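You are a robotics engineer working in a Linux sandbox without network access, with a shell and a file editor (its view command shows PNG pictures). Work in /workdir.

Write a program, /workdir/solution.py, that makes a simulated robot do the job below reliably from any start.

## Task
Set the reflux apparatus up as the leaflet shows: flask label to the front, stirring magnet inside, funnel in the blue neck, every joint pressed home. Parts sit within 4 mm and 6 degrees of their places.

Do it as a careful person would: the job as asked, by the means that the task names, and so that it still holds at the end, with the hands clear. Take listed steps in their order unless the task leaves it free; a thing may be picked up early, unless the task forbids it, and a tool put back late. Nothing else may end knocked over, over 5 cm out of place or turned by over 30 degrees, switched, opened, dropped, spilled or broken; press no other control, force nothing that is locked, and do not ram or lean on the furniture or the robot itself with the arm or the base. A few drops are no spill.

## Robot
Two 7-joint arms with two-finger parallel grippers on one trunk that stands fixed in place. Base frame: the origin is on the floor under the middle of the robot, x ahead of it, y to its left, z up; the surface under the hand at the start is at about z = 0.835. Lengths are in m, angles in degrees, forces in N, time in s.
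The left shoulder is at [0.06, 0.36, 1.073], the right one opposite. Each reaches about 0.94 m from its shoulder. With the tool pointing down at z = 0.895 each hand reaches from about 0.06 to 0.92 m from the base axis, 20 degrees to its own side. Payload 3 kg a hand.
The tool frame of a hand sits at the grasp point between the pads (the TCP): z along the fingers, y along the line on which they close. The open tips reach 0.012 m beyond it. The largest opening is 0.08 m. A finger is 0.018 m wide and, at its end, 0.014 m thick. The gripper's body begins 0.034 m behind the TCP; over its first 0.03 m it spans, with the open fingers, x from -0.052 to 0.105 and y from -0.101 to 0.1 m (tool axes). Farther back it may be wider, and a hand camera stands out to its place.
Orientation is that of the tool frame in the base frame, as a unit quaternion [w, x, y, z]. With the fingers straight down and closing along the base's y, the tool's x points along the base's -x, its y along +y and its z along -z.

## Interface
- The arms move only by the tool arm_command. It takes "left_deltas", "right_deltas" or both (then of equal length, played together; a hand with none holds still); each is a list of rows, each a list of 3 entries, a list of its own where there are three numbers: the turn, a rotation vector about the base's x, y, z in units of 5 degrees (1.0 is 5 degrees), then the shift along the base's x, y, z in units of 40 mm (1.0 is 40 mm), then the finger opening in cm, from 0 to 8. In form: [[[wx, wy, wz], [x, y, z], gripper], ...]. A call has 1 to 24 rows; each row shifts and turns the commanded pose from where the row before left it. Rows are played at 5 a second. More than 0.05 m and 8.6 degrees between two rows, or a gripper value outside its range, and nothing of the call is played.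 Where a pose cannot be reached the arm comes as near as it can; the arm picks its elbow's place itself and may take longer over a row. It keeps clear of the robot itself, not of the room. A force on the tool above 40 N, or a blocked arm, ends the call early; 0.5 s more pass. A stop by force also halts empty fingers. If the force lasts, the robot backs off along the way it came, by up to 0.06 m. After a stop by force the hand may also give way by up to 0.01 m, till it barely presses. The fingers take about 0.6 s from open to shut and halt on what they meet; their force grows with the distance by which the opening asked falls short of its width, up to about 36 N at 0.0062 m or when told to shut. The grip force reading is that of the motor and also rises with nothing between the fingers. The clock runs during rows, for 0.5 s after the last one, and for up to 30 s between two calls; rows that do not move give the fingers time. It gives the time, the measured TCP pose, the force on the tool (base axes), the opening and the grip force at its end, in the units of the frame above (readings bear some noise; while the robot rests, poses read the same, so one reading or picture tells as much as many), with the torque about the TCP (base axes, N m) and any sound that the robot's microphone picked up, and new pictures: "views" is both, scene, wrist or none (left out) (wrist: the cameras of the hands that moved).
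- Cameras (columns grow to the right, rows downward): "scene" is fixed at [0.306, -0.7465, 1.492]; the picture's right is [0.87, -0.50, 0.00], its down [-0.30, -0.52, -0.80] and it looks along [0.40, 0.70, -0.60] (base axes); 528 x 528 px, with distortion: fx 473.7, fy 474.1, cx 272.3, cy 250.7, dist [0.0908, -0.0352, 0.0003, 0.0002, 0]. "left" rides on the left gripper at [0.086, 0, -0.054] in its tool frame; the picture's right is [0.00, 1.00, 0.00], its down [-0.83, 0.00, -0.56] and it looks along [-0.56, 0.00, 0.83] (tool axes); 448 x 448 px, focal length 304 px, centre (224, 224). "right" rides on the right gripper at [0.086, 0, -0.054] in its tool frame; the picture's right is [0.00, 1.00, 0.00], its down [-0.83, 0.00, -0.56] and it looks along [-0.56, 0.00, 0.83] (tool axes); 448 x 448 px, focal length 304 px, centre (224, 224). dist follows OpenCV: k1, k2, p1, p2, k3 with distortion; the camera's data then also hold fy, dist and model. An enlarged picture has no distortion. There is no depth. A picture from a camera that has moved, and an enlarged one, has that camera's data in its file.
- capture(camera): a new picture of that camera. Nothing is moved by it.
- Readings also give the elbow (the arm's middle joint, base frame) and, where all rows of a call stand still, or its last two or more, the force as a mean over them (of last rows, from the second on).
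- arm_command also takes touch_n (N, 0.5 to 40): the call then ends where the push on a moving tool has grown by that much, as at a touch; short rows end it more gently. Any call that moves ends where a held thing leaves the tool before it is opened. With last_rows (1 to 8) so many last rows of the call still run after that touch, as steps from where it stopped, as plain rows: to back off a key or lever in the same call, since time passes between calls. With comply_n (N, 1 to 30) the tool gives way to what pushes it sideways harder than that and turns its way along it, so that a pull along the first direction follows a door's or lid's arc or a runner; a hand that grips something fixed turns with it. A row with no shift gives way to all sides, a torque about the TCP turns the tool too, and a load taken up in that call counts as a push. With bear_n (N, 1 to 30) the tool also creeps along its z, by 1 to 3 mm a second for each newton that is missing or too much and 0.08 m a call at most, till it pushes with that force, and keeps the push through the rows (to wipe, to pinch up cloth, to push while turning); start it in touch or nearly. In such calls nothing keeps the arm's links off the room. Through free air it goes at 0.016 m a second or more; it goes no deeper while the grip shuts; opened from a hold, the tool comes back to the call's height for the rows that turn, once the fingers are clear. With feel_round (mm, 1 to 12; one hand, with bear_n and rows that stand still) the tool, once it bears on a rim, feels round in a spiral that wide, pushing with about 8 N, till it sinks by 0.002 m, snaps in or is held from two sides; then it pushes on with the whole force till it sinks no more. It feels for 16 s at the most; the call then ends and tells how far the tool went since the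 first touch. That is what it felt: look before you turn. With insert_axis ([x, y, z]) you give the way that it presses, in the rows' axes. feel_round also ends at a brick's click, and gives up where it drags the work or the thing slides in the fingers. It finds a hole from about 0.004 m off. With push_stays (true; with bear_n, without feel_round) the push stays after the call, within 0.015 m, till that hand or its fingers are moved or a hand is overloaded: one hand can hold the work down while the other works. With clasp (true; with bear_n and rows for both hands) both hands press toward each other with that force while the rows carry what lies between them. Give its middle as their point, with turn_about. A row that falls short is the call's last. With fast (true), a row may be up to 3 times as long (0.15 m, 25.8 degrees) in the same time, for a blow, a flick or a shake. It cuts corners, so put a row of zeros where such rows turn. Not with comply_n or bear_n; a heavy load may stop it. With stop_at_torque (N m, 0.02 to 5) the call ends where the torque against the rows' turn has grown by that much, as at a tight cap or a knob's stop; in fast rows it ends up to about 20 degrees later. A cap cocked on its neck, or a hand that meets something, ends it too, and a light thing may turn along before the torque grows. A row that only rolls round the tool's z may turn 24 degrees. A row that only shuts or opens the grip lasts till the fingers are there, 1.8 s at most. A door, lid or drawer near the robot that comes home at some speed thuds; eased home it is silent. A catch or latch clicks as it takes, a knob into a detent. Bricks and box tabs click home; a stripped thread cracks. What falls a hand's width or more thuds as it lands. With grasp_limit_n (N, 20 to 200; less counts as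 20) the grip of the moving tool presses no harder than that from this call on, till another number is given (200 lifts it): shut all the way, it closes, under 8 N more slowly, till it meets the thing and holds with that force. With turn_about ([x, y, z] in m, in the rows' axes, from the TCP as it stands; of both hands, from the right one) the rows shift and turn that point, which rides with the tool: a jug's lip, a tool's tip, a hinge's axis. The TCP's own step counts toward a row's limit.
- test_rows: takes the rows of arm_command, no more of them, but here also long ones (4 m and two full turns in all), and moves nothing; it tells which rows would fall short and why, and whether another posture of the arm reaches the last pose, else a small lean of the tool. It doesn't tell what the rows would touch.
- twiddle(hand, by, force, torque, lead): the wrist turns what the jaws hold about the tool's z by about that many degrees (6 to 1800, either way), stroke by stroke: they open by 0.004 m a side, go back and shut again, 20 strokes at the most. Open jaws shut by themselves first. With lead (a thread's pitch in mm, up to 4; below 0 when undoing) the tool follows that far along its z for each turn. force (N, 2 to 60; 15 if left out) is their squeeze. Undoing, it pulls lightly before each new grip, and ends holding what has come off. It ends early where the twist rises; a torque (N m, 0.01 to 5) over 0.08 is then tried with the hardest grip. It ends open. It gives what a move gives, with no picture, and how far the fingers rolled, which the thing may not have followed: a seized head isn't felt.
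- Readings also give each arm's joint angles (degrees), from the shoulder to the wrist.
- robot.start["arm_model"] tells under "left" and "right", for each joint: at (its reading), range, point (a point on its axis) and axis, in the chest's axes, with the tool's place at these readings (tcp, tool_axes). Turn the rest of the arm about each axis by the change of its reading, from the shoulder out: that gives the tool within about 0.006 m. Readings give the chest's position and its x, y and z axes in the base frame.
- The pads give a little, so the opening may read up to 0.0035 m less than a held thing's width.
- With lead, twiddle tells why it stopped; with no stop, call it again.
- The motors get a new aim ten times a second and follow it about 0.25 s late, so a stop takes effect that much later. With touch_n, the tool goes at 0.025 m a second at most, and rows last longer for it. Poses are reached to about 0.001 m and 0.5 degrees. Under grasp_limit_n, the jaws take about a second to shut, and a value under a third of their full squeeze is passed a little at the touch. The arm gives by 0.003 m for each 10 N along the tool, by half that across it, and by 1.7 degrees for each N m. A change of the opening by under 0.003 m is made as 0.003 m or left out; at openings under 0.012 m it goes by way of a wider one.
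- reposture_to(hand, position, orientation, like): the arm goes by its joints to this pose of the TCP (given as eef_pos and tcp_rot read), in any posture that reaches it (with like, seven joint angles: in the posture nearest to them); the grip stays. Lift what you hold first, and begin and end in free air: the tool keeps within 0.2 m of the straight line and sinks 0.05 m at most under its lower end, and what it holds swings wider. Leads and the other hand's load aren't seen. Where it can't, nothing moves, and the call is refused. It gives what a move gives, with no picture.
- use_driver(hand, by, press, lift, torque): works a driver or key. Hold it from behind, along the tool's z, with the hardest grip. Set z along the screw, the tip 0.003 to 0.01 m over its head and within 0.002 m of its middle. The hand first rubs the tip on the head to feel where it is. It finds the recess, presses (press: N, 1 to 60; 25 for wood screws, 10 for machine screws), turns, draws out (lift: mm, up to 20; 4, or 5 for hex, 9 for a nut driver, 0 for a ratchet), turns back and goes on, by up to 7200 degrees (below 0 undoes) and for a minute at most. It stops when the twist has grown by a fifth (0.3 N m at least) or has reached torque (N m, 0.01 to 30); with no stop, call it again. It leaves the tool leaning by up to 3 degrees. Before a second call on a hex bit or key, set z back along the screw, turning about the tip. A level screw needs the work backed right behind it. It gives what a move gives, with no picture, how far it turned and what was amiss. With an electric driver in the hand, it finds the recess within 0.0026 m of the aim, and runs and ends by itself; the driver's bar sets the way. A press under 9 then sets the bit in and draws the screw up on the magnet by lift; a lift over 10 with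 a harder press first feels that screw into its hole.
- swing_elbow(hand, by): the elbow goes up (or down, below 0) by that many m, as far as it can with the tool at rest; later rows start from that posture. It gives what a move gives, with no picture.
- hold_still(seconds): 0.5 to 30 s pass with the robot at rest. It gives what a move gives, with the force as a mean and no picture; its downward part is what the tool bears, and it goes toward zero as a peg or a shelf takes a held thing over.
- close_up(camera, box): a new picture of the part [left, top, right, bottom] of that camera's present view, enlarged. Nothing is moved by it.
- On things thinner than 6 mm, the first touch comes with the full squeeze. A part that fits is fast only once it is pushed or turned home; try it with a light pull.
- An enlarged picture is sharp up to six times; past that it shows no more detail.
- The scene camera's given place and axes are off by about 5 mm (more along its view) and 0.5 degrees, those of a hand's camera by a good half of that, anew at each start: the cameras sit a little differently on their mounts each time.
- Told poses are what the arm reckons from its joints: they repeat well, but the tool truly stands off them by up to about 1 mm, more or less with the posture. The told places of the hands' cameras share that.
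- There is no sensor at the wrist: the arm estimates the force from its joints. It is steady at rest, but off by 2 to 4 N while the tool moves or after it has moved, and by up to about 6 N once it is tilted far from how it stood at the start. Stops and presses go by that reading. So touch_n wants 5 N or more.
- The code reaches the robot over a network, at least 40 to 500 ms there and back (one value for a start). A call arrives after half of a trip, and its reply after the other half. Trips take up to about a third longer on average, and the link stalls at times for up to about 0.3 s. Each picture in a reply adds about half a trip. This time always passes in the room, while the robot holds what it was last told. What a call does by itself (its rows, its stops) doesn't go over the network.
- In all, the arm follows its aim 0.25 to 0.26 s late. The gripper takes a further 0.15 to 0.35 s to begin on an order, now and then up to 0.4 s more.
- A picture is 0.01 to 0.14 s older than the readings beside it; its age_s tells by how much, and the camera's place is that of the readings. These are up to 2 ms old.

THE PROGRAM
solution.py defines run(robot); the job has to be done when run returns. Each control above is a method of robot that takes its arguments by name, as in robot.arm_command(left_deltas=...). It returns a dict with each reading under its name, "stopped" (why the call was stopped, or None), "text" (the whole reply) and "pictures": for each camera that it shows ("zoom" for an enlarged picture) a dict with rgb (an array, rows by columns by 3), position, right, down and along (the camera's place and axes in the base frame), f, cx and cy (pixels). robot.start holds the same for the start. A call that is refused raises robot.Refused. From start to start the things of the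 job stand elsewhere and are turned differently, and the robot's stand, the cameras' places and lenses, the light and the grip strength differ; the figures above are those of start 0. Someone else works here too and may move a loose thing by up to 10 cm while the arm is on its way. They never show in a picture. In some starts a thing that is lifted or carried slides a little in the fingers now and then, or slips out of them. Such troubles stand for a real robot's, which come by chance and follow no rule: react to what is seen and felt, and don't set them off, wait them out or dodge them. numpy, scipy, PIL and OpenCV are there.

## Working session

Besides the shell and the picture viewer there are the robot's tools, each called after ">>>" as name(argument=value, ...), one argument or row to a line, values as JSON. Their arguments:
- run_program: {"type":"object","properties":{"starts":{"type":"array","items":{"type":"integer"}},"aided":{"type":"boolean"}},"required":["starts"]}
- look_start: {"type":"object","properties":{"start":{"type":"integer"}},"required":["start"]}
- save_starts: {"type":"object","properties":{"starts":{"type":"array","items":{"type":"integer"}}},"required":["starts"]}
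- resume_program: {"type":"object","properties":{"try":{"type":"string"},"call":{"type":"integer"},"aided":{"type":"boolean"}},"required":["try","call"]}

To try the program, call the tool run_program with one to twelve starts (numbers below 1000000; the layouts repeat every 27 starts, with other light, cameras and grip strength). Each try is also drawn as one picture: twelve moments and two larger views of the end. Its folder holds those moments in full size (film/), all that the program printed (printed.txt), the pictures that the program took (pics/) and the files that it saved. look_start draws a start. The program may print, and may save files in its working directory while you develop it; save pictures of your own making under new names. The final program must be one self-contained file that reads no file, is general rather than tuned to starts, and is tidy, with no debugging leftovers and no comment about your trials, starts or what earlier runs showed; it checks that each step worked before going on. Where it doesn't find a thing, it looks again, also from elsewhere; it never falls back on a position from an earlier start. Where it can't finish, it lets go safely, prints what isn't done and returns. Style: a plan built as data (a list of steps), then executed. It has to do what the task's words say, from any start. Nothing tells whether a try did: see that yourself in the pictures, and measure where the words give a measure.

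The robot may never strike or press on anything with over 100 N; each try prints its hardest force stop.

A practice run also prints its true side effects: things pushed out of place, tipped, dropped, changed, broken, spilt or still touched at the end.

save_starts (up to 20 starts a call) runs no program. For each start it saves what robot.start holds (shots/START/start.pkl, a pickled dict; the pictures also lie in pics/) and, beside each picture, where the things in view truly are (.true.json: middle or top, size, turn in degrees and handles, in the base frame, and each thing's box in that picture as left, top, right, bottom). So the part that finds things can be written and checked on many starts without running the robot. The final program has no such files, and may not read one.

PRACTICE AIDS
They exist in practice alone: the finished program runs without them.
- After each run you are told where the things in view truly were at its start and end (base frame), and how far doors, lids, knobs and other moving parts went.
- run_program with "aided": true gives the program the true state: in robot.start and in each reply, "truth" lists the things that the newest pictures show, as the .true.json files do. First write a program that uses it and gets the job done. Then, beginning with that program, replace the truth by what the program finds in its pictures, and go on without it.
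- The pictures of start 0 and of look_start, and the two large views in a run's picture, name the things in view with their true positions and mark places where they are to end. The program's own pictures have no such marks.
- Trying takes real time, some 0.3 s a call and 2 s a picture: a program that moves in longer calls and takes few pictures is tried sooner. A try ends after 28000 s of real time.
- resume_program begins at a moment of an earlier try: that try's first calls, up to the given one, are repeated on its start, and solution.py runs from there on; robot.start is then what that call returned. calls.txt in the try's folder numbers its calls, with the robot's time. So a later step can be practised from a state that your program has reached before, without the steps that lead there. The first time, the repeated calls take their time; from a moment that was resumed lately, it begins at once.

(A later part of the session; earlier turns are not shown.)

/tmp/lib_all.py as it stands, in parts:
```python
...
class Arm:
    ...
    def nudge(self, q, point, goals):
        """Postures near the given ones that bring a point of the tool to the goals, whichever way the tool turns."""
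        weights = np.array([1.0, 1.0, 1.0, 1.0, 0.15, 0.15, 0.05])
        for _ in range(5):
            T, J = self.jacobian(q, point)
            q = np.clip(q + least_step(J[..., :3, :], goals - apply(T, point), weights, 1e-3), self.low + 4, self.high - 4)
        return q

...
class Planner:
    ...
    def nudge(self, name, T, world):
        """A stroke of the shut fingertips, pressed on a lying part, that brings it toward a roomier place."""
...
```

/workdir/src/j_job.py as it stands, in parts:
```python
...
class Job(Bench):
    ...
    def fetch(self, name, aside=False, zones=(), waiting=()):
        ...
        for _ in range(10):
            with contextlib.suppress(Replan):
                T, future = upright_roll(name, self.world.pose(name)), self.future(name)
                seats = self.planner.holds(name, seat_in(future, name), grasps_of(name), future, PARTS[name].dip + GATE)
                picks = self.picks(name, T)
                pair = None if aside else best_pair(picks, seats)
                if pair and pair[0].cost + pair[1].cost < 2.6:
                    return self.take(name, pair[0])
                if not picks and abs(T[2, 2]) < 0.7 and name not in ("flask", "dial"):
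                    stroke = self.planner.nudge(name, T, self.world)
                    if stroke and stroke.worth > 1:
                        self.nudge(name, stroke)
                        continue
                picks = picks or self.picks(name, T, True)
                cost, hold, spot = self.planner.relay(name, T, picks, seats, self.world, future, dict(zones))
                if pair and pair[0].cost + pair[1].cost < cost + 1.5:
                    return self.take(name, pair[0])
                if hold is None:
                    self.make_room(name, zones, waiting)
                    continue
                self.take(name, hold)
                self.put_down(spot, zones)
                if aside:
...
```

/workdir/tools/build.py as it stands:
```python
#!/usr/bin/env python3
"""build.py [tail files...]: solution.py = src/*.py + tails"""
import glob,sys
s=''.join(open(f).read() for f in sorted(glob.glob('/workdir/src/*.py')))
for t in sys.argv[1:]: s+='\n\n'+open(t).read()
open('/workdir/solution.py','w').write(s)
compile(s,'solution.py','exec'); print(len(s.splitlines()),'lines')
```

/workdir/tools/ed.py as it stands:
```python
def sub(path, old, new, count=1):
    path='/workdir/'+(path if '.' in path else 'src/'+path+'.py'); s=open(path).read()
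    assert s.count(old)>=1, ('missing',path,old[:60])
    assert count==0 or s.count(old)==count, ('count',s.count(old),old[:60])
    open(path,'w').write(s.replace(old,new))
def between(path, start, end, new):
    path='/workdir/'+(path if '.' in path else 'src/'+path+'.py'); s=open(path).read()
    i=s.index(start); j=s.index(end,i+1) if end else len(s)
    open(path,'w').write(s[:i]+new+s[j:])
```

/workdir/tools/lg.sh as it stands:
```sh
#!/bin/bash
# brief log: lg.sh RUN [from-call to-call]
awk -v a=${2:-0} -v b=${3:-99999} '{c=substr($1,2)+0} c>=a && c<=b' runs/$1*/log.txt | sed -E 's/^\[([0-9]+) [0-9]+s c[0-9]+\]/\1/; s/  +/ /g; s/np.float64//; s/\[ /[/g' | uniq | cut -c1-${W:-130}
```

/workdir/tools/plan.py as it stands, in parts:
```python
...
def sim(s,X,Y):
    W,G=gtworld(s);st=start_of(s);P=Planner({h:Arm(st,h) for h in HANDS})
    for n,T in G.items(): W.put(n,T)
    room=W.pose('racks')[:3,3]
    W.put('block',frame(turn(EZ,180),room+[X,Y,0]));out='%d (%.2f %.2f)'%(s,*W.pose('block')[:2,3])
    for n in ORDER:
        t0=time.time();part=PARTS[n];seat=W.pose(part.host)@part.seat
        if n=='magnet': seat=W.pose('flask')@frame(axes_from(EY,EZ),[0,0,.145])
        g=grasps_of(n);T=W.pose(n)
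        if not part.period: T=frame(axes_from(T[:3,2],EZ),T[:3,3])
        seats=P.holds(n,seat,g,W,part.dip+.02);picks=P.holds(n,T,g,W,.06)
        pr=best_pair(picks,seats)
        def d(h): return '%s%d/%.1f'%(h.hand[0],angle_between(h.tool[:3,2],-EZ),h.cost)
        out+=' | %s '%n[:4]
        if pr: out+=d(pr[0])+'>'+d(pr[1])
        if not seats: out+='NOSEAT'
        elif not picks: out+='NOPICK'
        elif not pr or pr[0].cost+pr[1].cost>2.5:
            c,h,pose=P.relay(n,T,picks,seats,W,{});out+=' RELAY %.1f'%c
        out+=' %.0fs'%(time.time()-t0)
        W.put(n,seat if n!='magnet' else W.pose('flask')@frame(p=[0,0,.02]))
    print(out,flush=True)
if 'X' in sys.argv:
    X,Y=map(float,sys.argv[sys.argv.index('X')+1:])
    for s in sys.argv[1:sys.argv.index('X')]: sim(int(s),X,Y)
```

```bash
cd /workdir && python3 - <<'E'
exec(open('tools/ed.py').read())
sub('j_job','''                if not picks and abs(T[2, 2]) < 0.7 and name not in ("flask", "dial"):
                    stroke = self.planner.nudge(name, T, self.world)
                    if stroke and stroke.worth > 1:
                        self.nudge(name, stroke)
                        continue
                picks = picks or self.picks(name, T, True)
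''','''                if not picks:
                    picks = self.picks(name, T, True)
                    slidable = abs(T[2, 2]) < 0.7 and name not in ("flask", "dial")
                    stroke = slidable and not (picks and picks[0].cost < 1.6) and self.planner.nudge(name, T, self.world)
                    if stroke and stroke.worth > 1:
                        self.nudge(name, stroke)
                        continue
''')
E
python3 tools/build.py exp/tail.py; grep -E 'STEP|END' runs/027_start11/log.txt | cut -c1-100; nproc; free -g
```

```text
2852 lines
[0 0s c1] STEP find the parts
[79 151s c87] STEP set the heating block up
[148 284s c100] STEP flask into the block, label to the front
[207 385s c115] STEP dial thermometer into the block's well
[290 513s c124] STEP stirring magnet into the flask
[371 619s c130] STEP adaptor into the red neck
[439 723s c135] STEP sleeve onto the adaptor
[572 918s c143] STEP stem thermometer through the sleeve
[759 1230s c155] STEP funnel into the blue neck
[828 1334s c167] STEP stopper into the funnel
[926 1505s c191] STEP condenser into the middle neck
[1160 1902s c216] STEP drying tube onto the condenser
[1361 2249s c233] STEP bung into the drying tube
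[1571 2614s c261] STEP every joint pressed home
[2724 4648s c359] END real 4176s
2
               total        used        free      shared  buff/cache   available
Mem:               3           0           3           0           0           3
Swap:              0           0           0
```

>>> run_program(
  starts=[0,2,4,8,11,12],
  aided=true,
)

```text
start 0: the program ran to its end; ended at 2798 s after 1875 calls; force stops 0; side effects: none; picture: runs/034_start0/film.png
truly, at the start (base frame, m): heating block middle [0.813, -0.082, 0.864], turned -76.0 degrees; stirring magnet middle [0.625, -0.39, 0.868], turned -90.0 degrees; dial thermometer middle [0.787, 0.189, 0.852], turned 51.0 degrees; three-neck flask middle [0.619, 0.145, 0.884], turned 91.0 degrees; thermometer adaptor middle [0.652, 0.049, 0.845], turned 61.0 degrees; rubber sleeve middle [0.628, -0.342, 0.872], turned -89.0 degrees; stem thermometer middle [0.776, 0.301, 0.925], turned -90.0 degrees; dropping funnel middle [0.733, -0.21, 0.917], turned -90.0 degrees; funnel stopper middle [0.685, -0.137, 0.845], turned 171.0 degrees; coil condenser middle [0.588, -0.153, 0.848], turned -55.0 degrees; drying tube middle [0.797, -0.362, 0.847], turned -81.0 degrees; vented bung middle [0.622, 0.016, 0.845], turned 96.0 degrees
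truly, at the end (base frame, m): heating block middle [0.738, 0.001, 0.864], turned -91.0 degrees; dial thermometer middle [0.68, -0.05, 0.886], turned 98.0 degrees; three-neck flask middle [0.74, 0.001, 0.911], turned -90.0 degrees; thermometer adaptor middle [0.74, -0.037, 0.968], turned -136.0 degrees; rubber sleeve middle [0.74, -0.037, 0.992], turned -70.0 degrees; stem thermometer middle [0.74, -0.037, 0.96], turned -83.0 degrees; dropping funnel middle [0.738, 0.039, 1.014], turned -92.0 degrees; funnel stopper middle [0.74, 0.039, 1.08], turned -139.0 degrees; coil condenser middle [0.749, 0.001, 1.035], turned -91.0 degrees; drying tube middle [0.74, 0.001, 1.143], turned -176.0 degrees; vented bung middle [0.74, 0.001, 1.189], turned 81.0 degrees; bench balance tare key middle [0.703, 0.521, 0.939], slid to -0.0 (shut 0.0, open 0.002)
truly, parts that move: bench balance tare key slides from 0 (shut) to 2 (open) mm: -0 at the start, -0 to -0 on the way, -0 at the end; weighing drawer slides from 0 (shut) to 350 (open) mm: 0 at the start, 0 to 0 on the way, 0 at the end; spares drawer slides from 0 (shut) to 350 (open) mm: 0 at the start, 0 to 0 on the way, 0 at the end

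start 2: the program ran to its end; ended at 1944 s after 1232 calls; force stops 0; side effects: none; picture: runs/034_start2/film.png
truly, at the start (base frame, m): heating block middle [0.766, -0.129, 0.864], turned 83.0 degrees; stirring magnet middle [0.624, -0.415, 0.868], turned -116.0 degrees; dial thermometer middle [0.839, 0.244, 0.852], turned 55.0 degrees; three-neck flask middle [0.693, 0.05, 0.884], turned -173.0 degrees; thermometer adaptor middle [0.79, -0.381, 0.845], turned 147.0 degrees; rubber sleeve middle [0.632, -0.461, 0.872], turned -11.0 degrees; stem thermometer middle [0.776, 0.151, 0.925], turned -90.0 degrees; dropping funnel middle [0.733, -0.36, 0.917], turned -90.0 degrees; funnel stopper middle [0.602, -0.265, 0.845], turned -72.0 degrees; coil condenser middle [0.683, -0.49, 0.918], turned -11.0 degrees; drying tube middle [0.585, -0.371, 0.847], turned -87.0 degrees; vented bung middle [0.807, -0.44, 0.845], turned 63.0 degrees; bench balance tare key middle [0.703, 0.371, 0.939], slid to -0.0 (shut 0.0, open 0.002); bench balance middle [0.83, 0.455, 0.918], turned -90.0 degrees
truly, at the end (base frame, m): heating block middle [0.674, -0.12, 0.864], turned -90.0 degrees; stirring magnet middle [0.667, -0.118, 0.851], turned -96.0 degrees; dial thermometer middle [0.617, -0.17, 0.886], turned 155.0 degrees; three-neck flask middle [0.676, -0.12, 0.911], turned -92.0 degrees; thermometer adaptor middle [0.674, -0.158, 0.968], turned -86.0 degrees; rubber sleeve middle [0.674, -0.158, 0.992], turned -124.0 degrees; stem thermometer middle [0.674, -0.158, 0.96], turned -123.0 degrees; dropping funnel middle [0.674, -0.082, 1.014], turned -92.0 degrees; funnel stopper middle [0.677, -0.082, 1.08], turned -151.0 degrees; coil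 condenser middle [0.685, -0.12, 1.035], turned -91.0 degrees; drying tube middle [0.676, -0.12, 1.143], turned -119.0 degrees; vented bung middle [0.676, -0.12, 1.189], turned 102.0 degrees; bench balance tare key middle [0.703, 0.371, 0.939], slid to -0.0 (shut 0.0, open 0.002)
truly, parts that move: bench balance tare key slides from 0 (shut) to 2 (open) mm: -0 at the start, -0 to -0 on the way, -0 at the end; spares drawer slides from 0 (shut) to 350 (open) mm: 0 at the start, 0 to 0 on the way, 0 at the end; weighing drawer slides from 0 (shut) to 350 (open) mm: 0 at the start, 0 to 0 on the way, 0 at the end

start 4: the program ran to its end; ended at 333 s after 150 calls; force stops 0; side effects: none; picture: runs/034_start4/film.png
truly, at the start (base frame, m): heating block middle [0.944, 0.099, 0.864], turned -88.0 degrees; stirring magnet middle [0.616, -0.377, 0.868], turned -9.0 degrees; dial thermometer middle [0.818, 0.274, 0.852], turned -64.0 degrees; three-neck flask middle [0.689, 0.032, 0.884], turned -128.0 degrees; thermometer adaptor middle [0.785, -0.313, 0.845], turned 66.0 degrees; rubber sleeve middle [0.629, -0.482, 0.872], turned -9.0 degrees; stem thermometer middle [0.776, 0.201, 0.925], turned -90.0 degrees; dropping funnel middle [0.733, -0.31, 0.917], turned -90.0 degrees; funnel stopper middle [0.643, -0.188, 0.845], turned -42.0 degrees; coil condenser middle [0.777, -0.158, 0.848], turned -21.0 degrees; drying tube middle [0.665, -0.35, 0.847], turned -87.0 degrees; vented bung middle [0.631, -0.096, 0.845], turned 25.0 degrees; bench balance tare key middle [0.703, 0.421, 0.939], slid to -0.0 (shut 0.0, open 0.002)
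truly, at the end (base frame, m): heating block middle [0.944, 0.099, 0.864], turned -88.0 degrees; stirring magnet middle [0.616, -0.377, 0.868], turned -9.0 degrees; dial thermometer middle [0.818, 0.274, 0.852], turned -64.0 degrees; three-neck flask middle [0.645, 0.13, 0.884], turned 121.0 degrees; thermometer adaptor middle [0.785, -0.313, 0.845], turned 66.0 degrees; rubber sleeve middle [0.629, -0.482, 0.872], turned -9.0 degrees; stem thermometer middle [0.776, 0.201, 0.925], turned -90.0 degrees; dropping funnel middle [0.733, -0.31, 0.917], turned -90.0 degrees; funnel stopper middle [0.643, -0.188, 0.845], turned -42.0 degrees; coil condenser middle [0.73, -0.208, 0.848], turned -120.0 degrees; drying tube middle [0.665, -0.35, 0.847], turned -87.0 degrees; vented bung middle [0.631, -0.096, 0.845], turned 25.0 degrees; bench balance tare key middle [0.703, 0.421, 0.939], slid to -0.0 (shut 0.0, open 0.002)
truly, parts that move: bench balance tare key slides from 0 (shut) to 2 (open) mm: -0 at the start, -0 to -0 on the way, -0 at the end; weighing drawer slides from 0 (shut) to 350 (open) mm: 0 at the start, 0 to 0 on the way, 0 at the end; spares drawer slides from 0 (shut) to 350 (open) mm: 0 at the start, 0 to 0 on the way, 0 at the end
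Not done, because the block cannot be moved: set the heating

start 8: the program ran to its end; ended at 883 s after 419 calls; force stops 0; side effects: none; picture: runs/034_start8/film.png
truly, at the start (base frame, m): heating block middle [0.683, -0.011, 0.864], turned -152.0 degrees; stirring magnet middle [0.675, -0.39, 0.868], turned -90.0 degrees; dial thermometer middle [0.655, 0.252, 0.852], turned -23.0 degrees; three-neck flask middle [0.792, 0.178, 0.902], turned -118.0 degrees; thermometer adaptor middle [0.835, -0.341, 0.845], turned 64.0 degrees; rubber sleeve middle [0.678, -0.302, 0.872], turned -106.0 degrees; stem thermometer middle [0.826, 0.301, 0.925], turned -90.0 degrees; dropping funnel middle [0.789, -0.137, 0.849], turned -61.0 degrees; funnel stopper middle [0.856, -0.061, 0.845], turned 79.0 degrees; coil condenser middle [0.613, -0.326, 0.848], turned -176.0 degrees; drying tube middle [0.72, -0.14, 0.847], turned -18.0 degrees; vented bung middle [0.683, -0.137, 0.845], turned -78.0 degrees; bench balance tare key middle [0.753, 0.521, 0.939], slid to -0.0 (shut 0.0, open 0.002)
truly, at the end (base frame, m): heating block middle [0.686, 0.023, 0.864], turned -92.0 degrees; stirring magnet middle [0.68, 0.022, 0.851], turned 82.0 degrees; dial thermometer middle [0.628, -0.028, 0.886], turned 98.0 degrees; three-neck flask middle [0.688, 0.023, 0.911], turned -90.0 degrees; thermometer adaptor middle [0.831, -0.345, 0.845], turned 79.0 degrees; rubber sleeve middle [0.678, -0.302, 0.872], turned -106.0 degrees; stem thermometer middle [0.826, 0.301, 0.925], turned -90.0 degrees; dropping funnel middle [0.789, -0.137, 0.849], turned -61.0 degrees; funnel stopper middle [0.856, -0.061, 0.845], turned 79.0 degrees; coil condenser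 middle [0.613, -0.326, 0.848], turned -176.0 degrees; drying tube middle [0.667, -0.461, 0.847], turned 89.0 degrees; vented bung middle [0.681, -0.137, 0.845], turned -110.0 degrees
truly, parts that move: bench balance tare key slides from 0 (shut) to 2 (open) mm: -0 at the start, -0 to -0 on the way, -0 at the end; spares drawer slides from 0 (shut) to 350 (open) mm: 0 at the start, 0 to 0 on the way, 0 at the end
Not done, because the fingers cannot get at the adaptor: ada

start 11: the program ran to its end; ended at 1541 s after 775 calls; force stops 0; side effects: none; picture: runs/034_start11/film.png
truly, at the start (base frame, m): heating block middle [0.644, -0.056, 0.864], turned -175.0 degrees; stirring magnet middle [0.625, -0.39, 0.868], turned -90.0 degrees; dial thermometer middle [0.586, 0.139, 0.852], turned -137.0 degrees; three-neck flask middle [0.722, 0.175, 0.902], turned -62.0 degrees; thermometer adaptor middle [0.699, 0.055, 0.845], turned 61.0 degrees; rubber sleeve middle [0.62, -0.309, 0.872], turned -77.0 degrees; stem thermometer middle [0.776, 0.301, 0.925], turned -90.0 degrees; dropping funnel middle [0.733, -0.21, 0.917], turned -90.0 degrees; funnel stopper middle [0.677, -0.226, 0.847], turned 105.0 degrees; coil condenser middle [0.823, 0.0, 0.848], turned 36.0 degrees; drying tube middle [0.824, -0.36, 0.847], turned 134.0 degrees; vented bung middle [0.827, -0.311, 0.845], turned 1.0 degrees; bench balance tare key middle [0.703, 0.521, 0.939], slid to -0.0 (shut 0.0, open 0.002); bench balance middle [0.83, 0.605, 0.918], turned -90.0 degrees
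truly, at the end (base frame, m): heating block middle [0.637, -0.033, 0.864], turned -92.0 degrees; stirring magnet middle [0.63, -0.033, 0.852], turned -99.0 degrees; dial thermometer middle [0.579, -0.083, 0.886], turned 95.0 degrees; three-neck flask middle [0.638, -0.033, 0.912], turned -86.0 degrees; thermometer adaptor middle [0.641, -0.071, 0.969], turned -132.0 degrees; rubber sleeve middle [0.615, 0.106, 0.844], turned 63.0 degrees; stem thermometer middle [0.776, 0.301, 0.925], turned -90.0 degrees; dropping funnel middle [0.733, -0.21, 0.917], turned -90.0 degrees; funnel stopper middle [0.677, -0.226, 0.847], turned 105.0 degrees; coil condenser middle [0.823, 0.0, 0.848], turned 36.0 degrees; drying tube middle [0.824, -0.36, 0.847], turned 134.0 degrees; vented bung middle [0.827, -0.311, 0.845], turned 1.0 degrees; bench balance tare key middle [0.703, 0.521, 0.939], slid to -0.0 (shut 0.0, open 0.002)
truly, parts that move: bench balance tare key slides from 0 (shut) to 2 (open) mm: -0 at the start, -0 to -0 on the way, -0 at the end; weighing drawer slides from 0 (shut) to 350 (open) mm: 0 at the start, 0 to 0 on the way, 0 at the end; spares drawer slides from 0 (shut) to 350 (open) mm: 0 at the start, 0 to 0 on the way, 0 at the end
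Not done, because the sleeve does not go into the adaptor: s

start 12: the program ran to its end; ended at 1658 s after 1041 calls; force stops 0; side effects: none; picture: runs/034_start12/film.png
truly, at the start (base frame, m): heating block middle [0.811, -0.207, 0.864], turned -131.0 degrees; stirring magnet middle [0.625, -0.54, 0.868], turned -90.0 degrees; dial thermometer middle [0.901, -0.045, 0.852], turned -19.0 degrees; three-neck flask middle [0.642, -0.036, 0.884], turned -80.0 degrees; thermometer adaptor middle [0.657, -0.143, 0.845], turned -179.0 degrees; rubber sleeve middle [0.614, -0.492, 0.872], turned -85.0 degrees; stem thermometer middle [0.776, 0.151, 0.925], turned -90.0 degrees; dropping funnel middle [0.679, -0.476, 0.849], turned 11.0 degrees; funnel stopper middle [0.834, -0.554, 0.845], turned -32.0 degrees; coil condenser middle [0.601, -0.241, 0.848], turned -102.0 degrees; drying tube middle [0.822, -0.332, 0.847], turned 27.0 degrees; vented bung middle [0.751, -0.064, 0.845], turned -129.0 degrees; bench balance tare key middle [0.703, 0.371, 0.939], slid to -0.0 (shut 0.0, open 0.002)
truly, at the end (base frame, m): heating block middle [0.659, -0.104, 0.864], turned -91.0 degrees; stirring magnet middle [0.67, -0.102, 0.851], turned 113.0 degrees; dial thermometer middle [0.601, -0.154, 0.886], turned 142.0 degrees; three-neck flask middle [0.66, -0.104, 0.911], turned -94.0 degrees; thermometer adaptor middle [0.658, -0.142, 0.968], turned -74.0 degrees; rubber sleeve middle [0.658, -0.142, 0.992], turned 161.0 degrees; stem thermometer middle [0.658, -0.142, 0.96], turned -166.0 degrees; dropping funnel middle [0.66, -0.066, 1.014], turned -94.0 degrees; funnel stopper middle [0.663, -0.066, 1.08], turned -145.0 degrees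; coil condenser middle [0.669, -0.105, 1.035], turned -93.0 degrees; drying tube middle [0.66, -0.104, 1.143], turned -64.0 degrees; vented bung middle [0.66, -0.104, 1.189], turned 150.0 degrees; bench balance tare key middle [0.703, 0.371, 0.939], slid to -0.0 (shut 0.0, open 0.002)
truly, parts that move: bench balance tare key slides from 0 (shut) to 2 (open) mm: -0 at the start, -0 to -0 on the way, -0 at the end; spares drawer slides from 0 (shut) to 350 (open) mm: 0 at the start, 0 to 0 on the way, 0 at the end
```

```bash
cd /workdir; for s in 0 2 12; do echo == $s; W=140 tools/lg.sh 034_start$s | grep -E '!!|HEARD|STOP|END|nudge|put_down|press_again' | tr '\n' ';' | cut -c1-2500; echo; done
```

```text
== 0
96 put_down adaptor [635.6 391.7 845.7];126 put_down bung [626. 308.6 845.9];216 HEARD snap;328 HEARD thud;386 HEARD snap;432 STOP arm_command stopped in row 3 ( TOUCH {'right': [0.4, 0.2, 1.0]};433 STOP arm_command stopped in row 3 (nd bears again, or is held from two sides {'right': [1.1, 0.9, 0.1]};440 HEARD snap;465 put_down thermometer False;472 !! Replan the plan no longer fits;512 HEARD pop;515 HEARD snap;553 press_again flask True;580 press_again adaptor True;609 HEARD pop;610 HEARD snap;611 press_again sleeve True;643 press_again flask True;671 press_again adaptor True;699 HEARD pop;700 HEARD snap;701 press_again sleeve True;735 press_again flask True;762 press_again adaptor True;793 press_again sleeve True;815 HEARD snap;817 HEARD pop;818 press_again thermometer True;818 !! Trouble a joint has not been heard to snap home;892 HEARD snap;896 press_again flask False;920 press_again funnel True;920 !! Trouble a joint has not been heard to snap home;978 HEARD snap, pop;982 press_again flask False;1011 press_again funnel True;1037 press_again stopper True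;1037 !! Trouble a joint has not been heard to snap home;1054 put_down condenser [788.8 170. 850.3];1134 HEARD snap;1137 HEARD snap;1149 press_again flask False;1179 press_again condenser True;1202 press_again condenser True;1202 !! Trouble a joint has not been heard to snap home;1215 put_down drying tube [615.3 155.5 847.4];1279 HEARD snap;1288 HEARD pop;1291 press_again flask False;1320 HEARD snap;1327 press_again condenser True;1348 press_again condenser True;1372 HEARD pop;1375 press_again drying tube True;1375 press_again flask False;1398 HEARD snap;1406 press_again condenser True;1427 press_again condenser True;1450 HEARD pop;1453 press_again drying tube True;1453 press_again flask False;1476 HEARD snap;1484 press_again condenser True;1505 press_again condenser True;1526 HEARD pop;1529 press_again drying tube True;1529 !! Trouble a joint has not been heard to snap home;1577 HEARD snap;1589 press_again flask False;1609 HEARD snap;1617 press_again condenser True;1622 HEARD pop;1630 HEARD snap;1639 press_again condenser True;1639 press_again flask False;1660 press_again condenser True;1665 HEARD pop;1673 HEARD snap;1681 press_again condenser True;1681 press_again flask False;1703 press_again condenser True;1724 press_again condenser True;1745 HEARD pop;1748 press_again drying tube True;1748 press_again flask False;1763 HEARD snap;1777 press_again condenser True;1799 press_again condenser True;1821 H

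== 2
219 HEARD snap;241 put_down thermometer [615.5 84.6 846.8];273 put_down dial [692.5 21.1 854.3];357 put_down condenser [789. 21.1 849.9];416 HEARD thud;440 put_down funnel [585.5 -78.4 850. ];504 HEARD snap;559 HEARD snap;630 HEARD snap, pop;631 HEARD pop, snap;660 HEARD snap;663 press_again flask True;737 HEARD snap;758 !! Replan the plan no longer fits;764 !! Replan the plan no longer fits;788 put_down stopper [615.5 213.6 846.1];809 STOP arm_command stopped in row 8 ( TOUCH {'right': [0.5, 0.4, 0.5]};810 !! Trouble something is in the way at the stopper;898 HEARD snap, pop;902 press_again flask False;930 press_again funnel True;959 press_again stopper True;959 !! Trouble a joint has not been heard to snap home;1017 HEARD snap;1020 HEARD snap;1024 nudge drying tube right 1.97 9 80.0mm 0.0d;1088 HEARD snap;1092 nudge bung right 2.00 3 0.0mm 30.0d;1118 !! Replan the plan no longer fits;1140 !! NoWay reposture_to was refused (it found no way there; nothing moved);1140 !! NoWay the left hand finds no free way;1140 !! NoWay reposture_to was refused (it found no way there; nothing moved);1170 !! NoWay the left hand finds no free way;1176 HEARD pop;1183 HEARD snap;1187 press_again flask False;1221 HEARD snap;1224 press_again condenser True;1230 END real 2941s;

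== 12
76 put_down flask [645.5 229.2 835.7];102 put_down adaptor [639. 229.2 846. ];126 put_down bung [626.3 97.8 846.2];207 HEARD snap;318 HEARD thud;386 HEARD snap;437 STOP arm_command stopped in row 3 ( TOUCH {'right': [1.0, 0.8, 0.8]};438 STOP arm_command stopped in row 3 (nd bears again, or is held from two sides {'right': [-0.7, -1.0, 2.3]};445 HEARD snap;522 HEARD pop;524 !! Trouble the thermometer does not snap home;568 HEARD snap, pop;569 HEARD snap;592 HEARD snap;595 press_again flask True;595 nudge funnel right 2.00 13 109.4mm 15.0d;608 STOP arm_command stopped in row 3 ( TOUCH {'right': [-0.7, -0.4, 0.6]};610 nudge funnel right 2.00 18 101.3mm 15.0d;687 HEARD snap;747 HEARD snap, pop;751 press_again flask False;778 press_again funnel True;807 press_again stopper True;807 !! Trouble a joint has not been heard to snap home;859 HEARD snap;860 HEARD snap;927 HEARD snap, pop;931 press_again flask False;953 HEARD snap;956 press_again condenser True;1003 HEARD snap, pop;1007 press_again flask False;1028 HEARD snap;1031 press_again condenser True;1041 END real 2596s;
```

View /workdir/runs/034_start0/film.png

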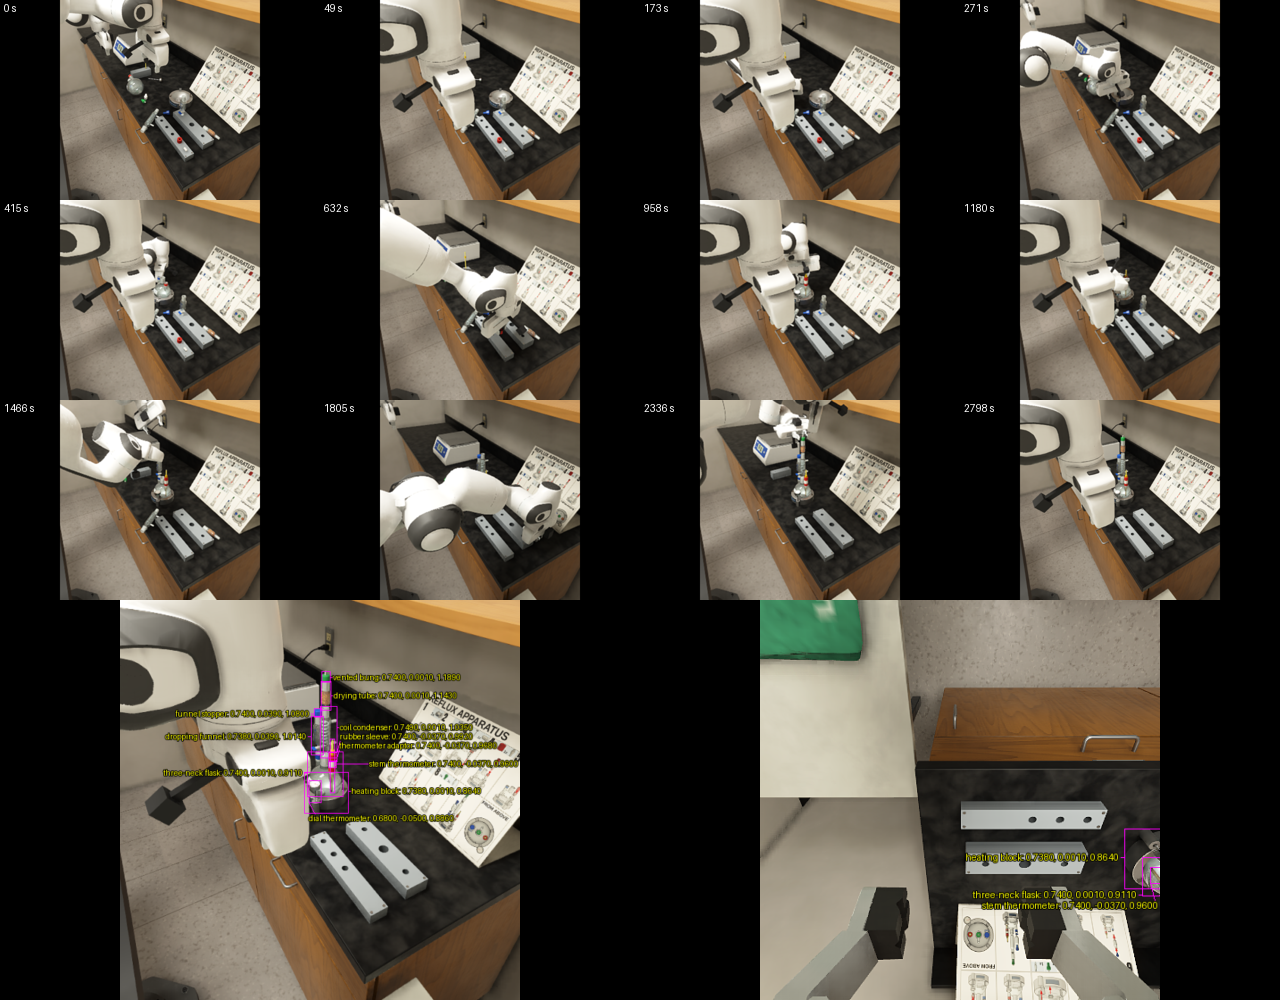

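```bash
cd /workdir && W=170 tools/lg.sh 034_start12 505 572 | grep -vE 'refit|search|host'; echo; W=170 tools/lg.sh 034_start12 730 750 | grep -vE 'refit|search|host'; echo;  W=170 tools/lg.sh 034_start12 912 956 | grep -vE 'refit|search|host'
```

```text
507 held thermometer q0.72 tip [0.3 -0.2 -2.7] 1.4d w5.6 err[1 -1 0]
508 lined left tilt15 cost0.00 keyNone open28
511 sunk tip-seat [0.3 0.2 129.5] 0.1d w5.6
512 gw 40.0 tip-seat [0.3 0.3 90.2] 0.1d dF [0. -0.4 0.8] F [0.5 -1.1 0.6] M [0.17 0.09 -0.01] w5.6
513 gw 40.0 tip-seat [-0.1 0.2 50.2] 0.1d dF [-0.7 -0.6 -0.5] F [-0.2 -1.3 -0.7] M [0.13 0.12 0.03] w5.6
514 gw 40.0 tip-seat [-0. -0.2 10.4] 0.1d dF [-0.2 -3.5 -0.2] F [0.3 -4.2 -0.4] M [0.41 0.21 0.07] w5.6
515 gw 9.5 tip-seat [0.2 0.2 0.6] 0.3d dF [-1.9 0. -1. ] F [-1.4 -0.7 -1.2] M [0.44 0.15 -0.02] w5.6
515 inserted tip-seat [0.2 0.2 0.6] 0.3d
516 gw 2.0 tip-seat [0.3 -0.4 0.6] 0.1d dF [-0.6 -0.1 -0.4] F [-0.1 -1.1 1.2] M [0.41 0.14 0.02] w5.6
517 gw 2.0 tip-seat [0.5 -0.6 0.6] 0.2d dF [-0.7 0.5 0.8] F [-0.3 -0.8 3.9] M [0.43 0.15 0.02] w5.6
518 gw 2.0 tip-seat [0.6 -0.6 0.5] 0.1d dF [-0.9 1.2 0.4] F [-0.5 -0.4 5.1] M [0.41 0.15 0.03] w5.6
519 gw 2.0 tip-seat [0.9 -0.7 0.5] 0.3d dF [-1.5 1.7 2.3] F [-1.1 -0.1 7.7] M [0.43 0.15 0.02] w5.6
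520 gw 2.0 tip-seat [1.4 -0.6 0.4] 0.5d dF [0.6 1.1 3.3] F [1. -1. 10.3] M [0.32 0.13 -0.04] w5.6
521 gw 1.3 tip-seat [1.3 -1. 0.3] 0.6d dF [0.8 1.4 4.5] F [1.1 -1. 13. ] M [0.31 0.14 -0.01] w5.6
522 HEARD pop
522 gw 1.3 tip-seat [1.3 -1.9 0.3] 0.6d dF [-0.3 0.1 3.7] F [0. -2.6 13.8] M [0.36 0.18 0.01] w5.6
523 pressed snaps 3 pops 1 tip-seat [-0. -0.7 0.6] 0.1d
524 !! Trouble the thermometer does not snap home
548 held thermometer q0.74 tip [-0.2 0.3 -0.3] 0.9d w5.6 err[1 -1 0]
549 lined left tilt15 cost0.00 keyNone open28
556 sunk tip-seat [-0. 0.4 130.4] 0.2d w5.6
557 gw 40.0 tip-seat [0.6 0.1 90.4] 0.2d dF [-1.4 0.4 1.1] F [-0.5 -1.5 -0.4] M [0.13 0.02 -0.01] w5.6
558 gw 40.0 tip-seat [0.4 -0.4 50. ] 0.2d dF [-2.4 -0.1 0.1] F [-1.5 -2. -1.4] M [0.32 -0.12 0.18] w5.6
559 gw 40.0 tip-seat [-0.2 -0.3 10.3] 0.2d dF [-2.7 -0.4 2.3] F [-1.8 -2.3 0.8] M [0.24 -0.04 0.18] w5.6
560 gw 9.3 tip-seat [-0.9 -0.1 1.4] 0.2d dF [-2.9 -1.1 1. ] F [-2. -3. -0.5] M [0.29 -0.12 0.17] w5.6
560 inserted tip-seat [-0.9 -0.1 1.4] 0.2d
561 gw 2.0 tip-seat [-1.4 -0.1 0.3] 0.2d dF [-3.1 0.1 0.4] F [-2.3 -2.3 1.9] M [0.27 -0.12 0.15] w5.6
562 gw 2.0 tip-seat [-1.7 -0.4 0.2] 0.4d dF [-2.5 -0. 2.2] F [-1.7 -2.7 5.1] M [0.23 -0.14 0.09] w5.6
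563 gw 2.0 tip-seat [-1.5 -0.6 0.3] 0.6d dF [-1.3 -0.4 2.2] F [-0.6 -3.4 7.1] M [0.15 -0.12 0.08] w5.6
564 gw 2.0 tip-seat [-1.5 -0.9 0.2] 0.7d dF [-1.2 -0.2 3.5] F [-0.5 -3.5 9.6] M [0.17 -0.1 0.12] w5.6
565 gw 1.3 tip-seat [-1.8 -1.5 0.1] 0.7d dF [-1. 0.1 3.3] F [-0.4 -3.4 10.9] M [0.18 -0.11 0.09] w5.6
566 gw 1.3 tip-seat [-1.8 -2.5 -0.2] 0.9d dF [-1.3 0.4 3.9] F [-0.7 -3.3 12.2] M [0.19 -0.06 0.1 ] w5.6
567 gw 1.3 tip-seat [-1.6 -2.2 -0.3] 0.9d dF [-1.3 0.6 4.5] F [-0.7 -3.2 13.6] M [0.18 -0.08 0.1 ] w5.6
568 HEARD snap, pop
568 gw 1.3 tip-seat [-2. -2.1 -1. ] 0.9d dF [-0.1 -0.2 5.7] F [0.5 -4.2 15.7] M [0.37 -0.01 0.24] w5.6
569 HEARD snap
569 pressed snaps 5 pops 2 tip-seat [-1.6 -0.1 -1.2] 0.2d

732 held stopper q0.51 tip [-0.7 -0.5 -1.2] 2.3d w22.6 err[1 -1 0]
733 lined right tilt60 cost0.15 keyNone open45
740 sunk tip-seat [-0.2 -0.3 23.3] 0.2d w22.6
741 gw 17.3 tip-seat [0.4 -0.3 6.1] 0.2d dF [0.2 -2.4 2. ] F [0.1 -0.9 1.2] M [0.23 -0.08 -0.01] w22.6
742 gw 5.1 tip-seat [0.2 -0.5 0.9] 0.2d dF [2.1 -2.5 4.7] F [2. -1. 3.9] M [0.11 0.17 -0.08] w22.6
742 inserted tip-seat [0.2 -0.5 0.9] 0.2d
743 gw 2.0 tip-seat [0.4 -0.5 0.8] 0.2d dF [1.6 -3.2 3.1] F [1.6 -1. 7.5] M [0.09 0.21 -0.04] w22.6
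744 gw 2.0 tip-seat [0.4 -0.6 0.7] 0.3d dF [2.9 -2.1 3.9] F [2.9 0.4 10.5] M [0.12 0.14 -0.06] w22.6
745 gw 1.3 tip-seat [0.4 -0.8 0.7] 0.3d dF [1.4 -2.2 4.1] F [1.4 0.6 12.5] M [0.14 0.16 -0.06] w22.6
746 gw 1.3 tip-seat [0.9 -0.8 0.6] 0.5d dF [-0.6 -1.9 6.8] F [-0.6 1.1 16.4] M [0.06 0.14 -0.14] w22.6
747 HEARD snap, pop
747 gw 1.3 tip-seat [0.9 -0.6 -0.6] 0.5d dF [1.2 -0.4 2.6] F [1.2 2.9 14.5] M [0.43 0.21 -0.24] w22.6
748 pressed snaps 8 pops 3 tip-seat [0.1 0.4 -0.4] 0.1d

914 held drying tube q0.54 tip [-0.2 0.4 0.2] 0.1d w22.6 err[0 0 0]
915 lined right tilt90 cost0.00 keyNone open45
920 sunk tip-seat [0.4 -0. 22.9] 0.1d w22.6
921 gw 16.9 tip-seat [-0.1 -0.2 6.5] 0.1d dF [-0.5 1.3 -0.4] F [-0.2 0.9 -0.3] M [0.58 -0.2 0.01] w22.6
922 gw 5.5 tip-seat [-0.4 0.1 1.1] 0.1d dF [-0.9 3.5 0.9] F [-0.6 3.1 1. ] M [0.56 -0.29 0.23] w22.6
922 inserted tip-seat [-0.4 0.1 1.1] 0.1d
923 gw 2.0 tip-seat [-0.4 0.3 1.1] 0.3d dF [-0.2 0.7 4.3] F [0.1 0.3 4.4] M [0.57 -0.19 0.09] w22.6
924 gw 2.0 tip-seat [-0.3 0.3 1. ] 0.3d dF [-0.3 1.5 8.6] F [0. 1.1 8.7] M [0.58 -0.2 0.1 ] w22.6
925 gw 2.0 tip-seat [-0.4 0.5 1. ] 0.3d dF [0.4 -0.4 12.9] F [0.7 -0.8 13. ] M [0.54 -0.22 0.11] w22.6
926 gw 1.3 tip-seat [-0.3 0.5 0.9] 0.4d dF [0.6 -0.9 15.2] F [0.9 -1.3 15.3] M [0.53 -0.23 0.12] w22.6
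927 HEARD snap, pop
927 gw 1.3 tip-seat [-0.8 0.9 -0.1] 0.3d dF [0.3 -0.3 18.8] F [0.6 -0.7 18.9] M [0.35 -0.12 -0.03] w22.6
928 pressed snaps 11 pops 4 tip-seat [-0.5 0.7 -0.1] 0.2d
931 press_again flask False
947 gw 2.0 [657.8 -106.2 1058.9] dF [-0.1 -0.6 3.9] F [-0.6 -3.8 3.2] M [0.2 0.3 0.38] w29.1
948 gw 2.0 [657.8 -106.2 1058.9] dF [-0.4 -0.3 7.4] F [-0.9 -3.5 6.7] M [0.19 0.34 0.38] w29.1
949 gw 2.0 [657.8 -106.2 1058.9] dF [-0.6 -0.2 11.2] F [-1.1 -3.4 10.5] M [0.24 0.42 0.4 ] w29.1
950 gw 1.3 [657.8 -106.2 1058.9] dF [-0.7 -0.1 13.1] F [-1.2 -3.3 12.4] M [0.24 0.41 0.4 ] w29.1
951 gw 1.3 [657.8 -106.2 1058.9] dF [-0.9 -0.1 14.9] F [-1.4 -3.3 14.2] M [0.26 0.43 0.38] w29.1
952 gw 1.3 [657.8 -106.2 1058.9] dF [-1.1 0.2 18.6] F [-1.6 -3. 17.9] M [0.27 0.49 0.38] w29.1
953 HEARD snap
953 gw 1.3 [657.9 -106. 1059. ] dF [-1.2 0.6 20.6] F [-1.7 -2.6 19.9] M [0.29 0.45 0.44] w29.1
954 pressed snaps 12 pops 4 
956 press_again condenser True
956 STEP bung into the drying tube
956 take bung left tilt0 cost0.43 key(False, 123, 0) open41
```

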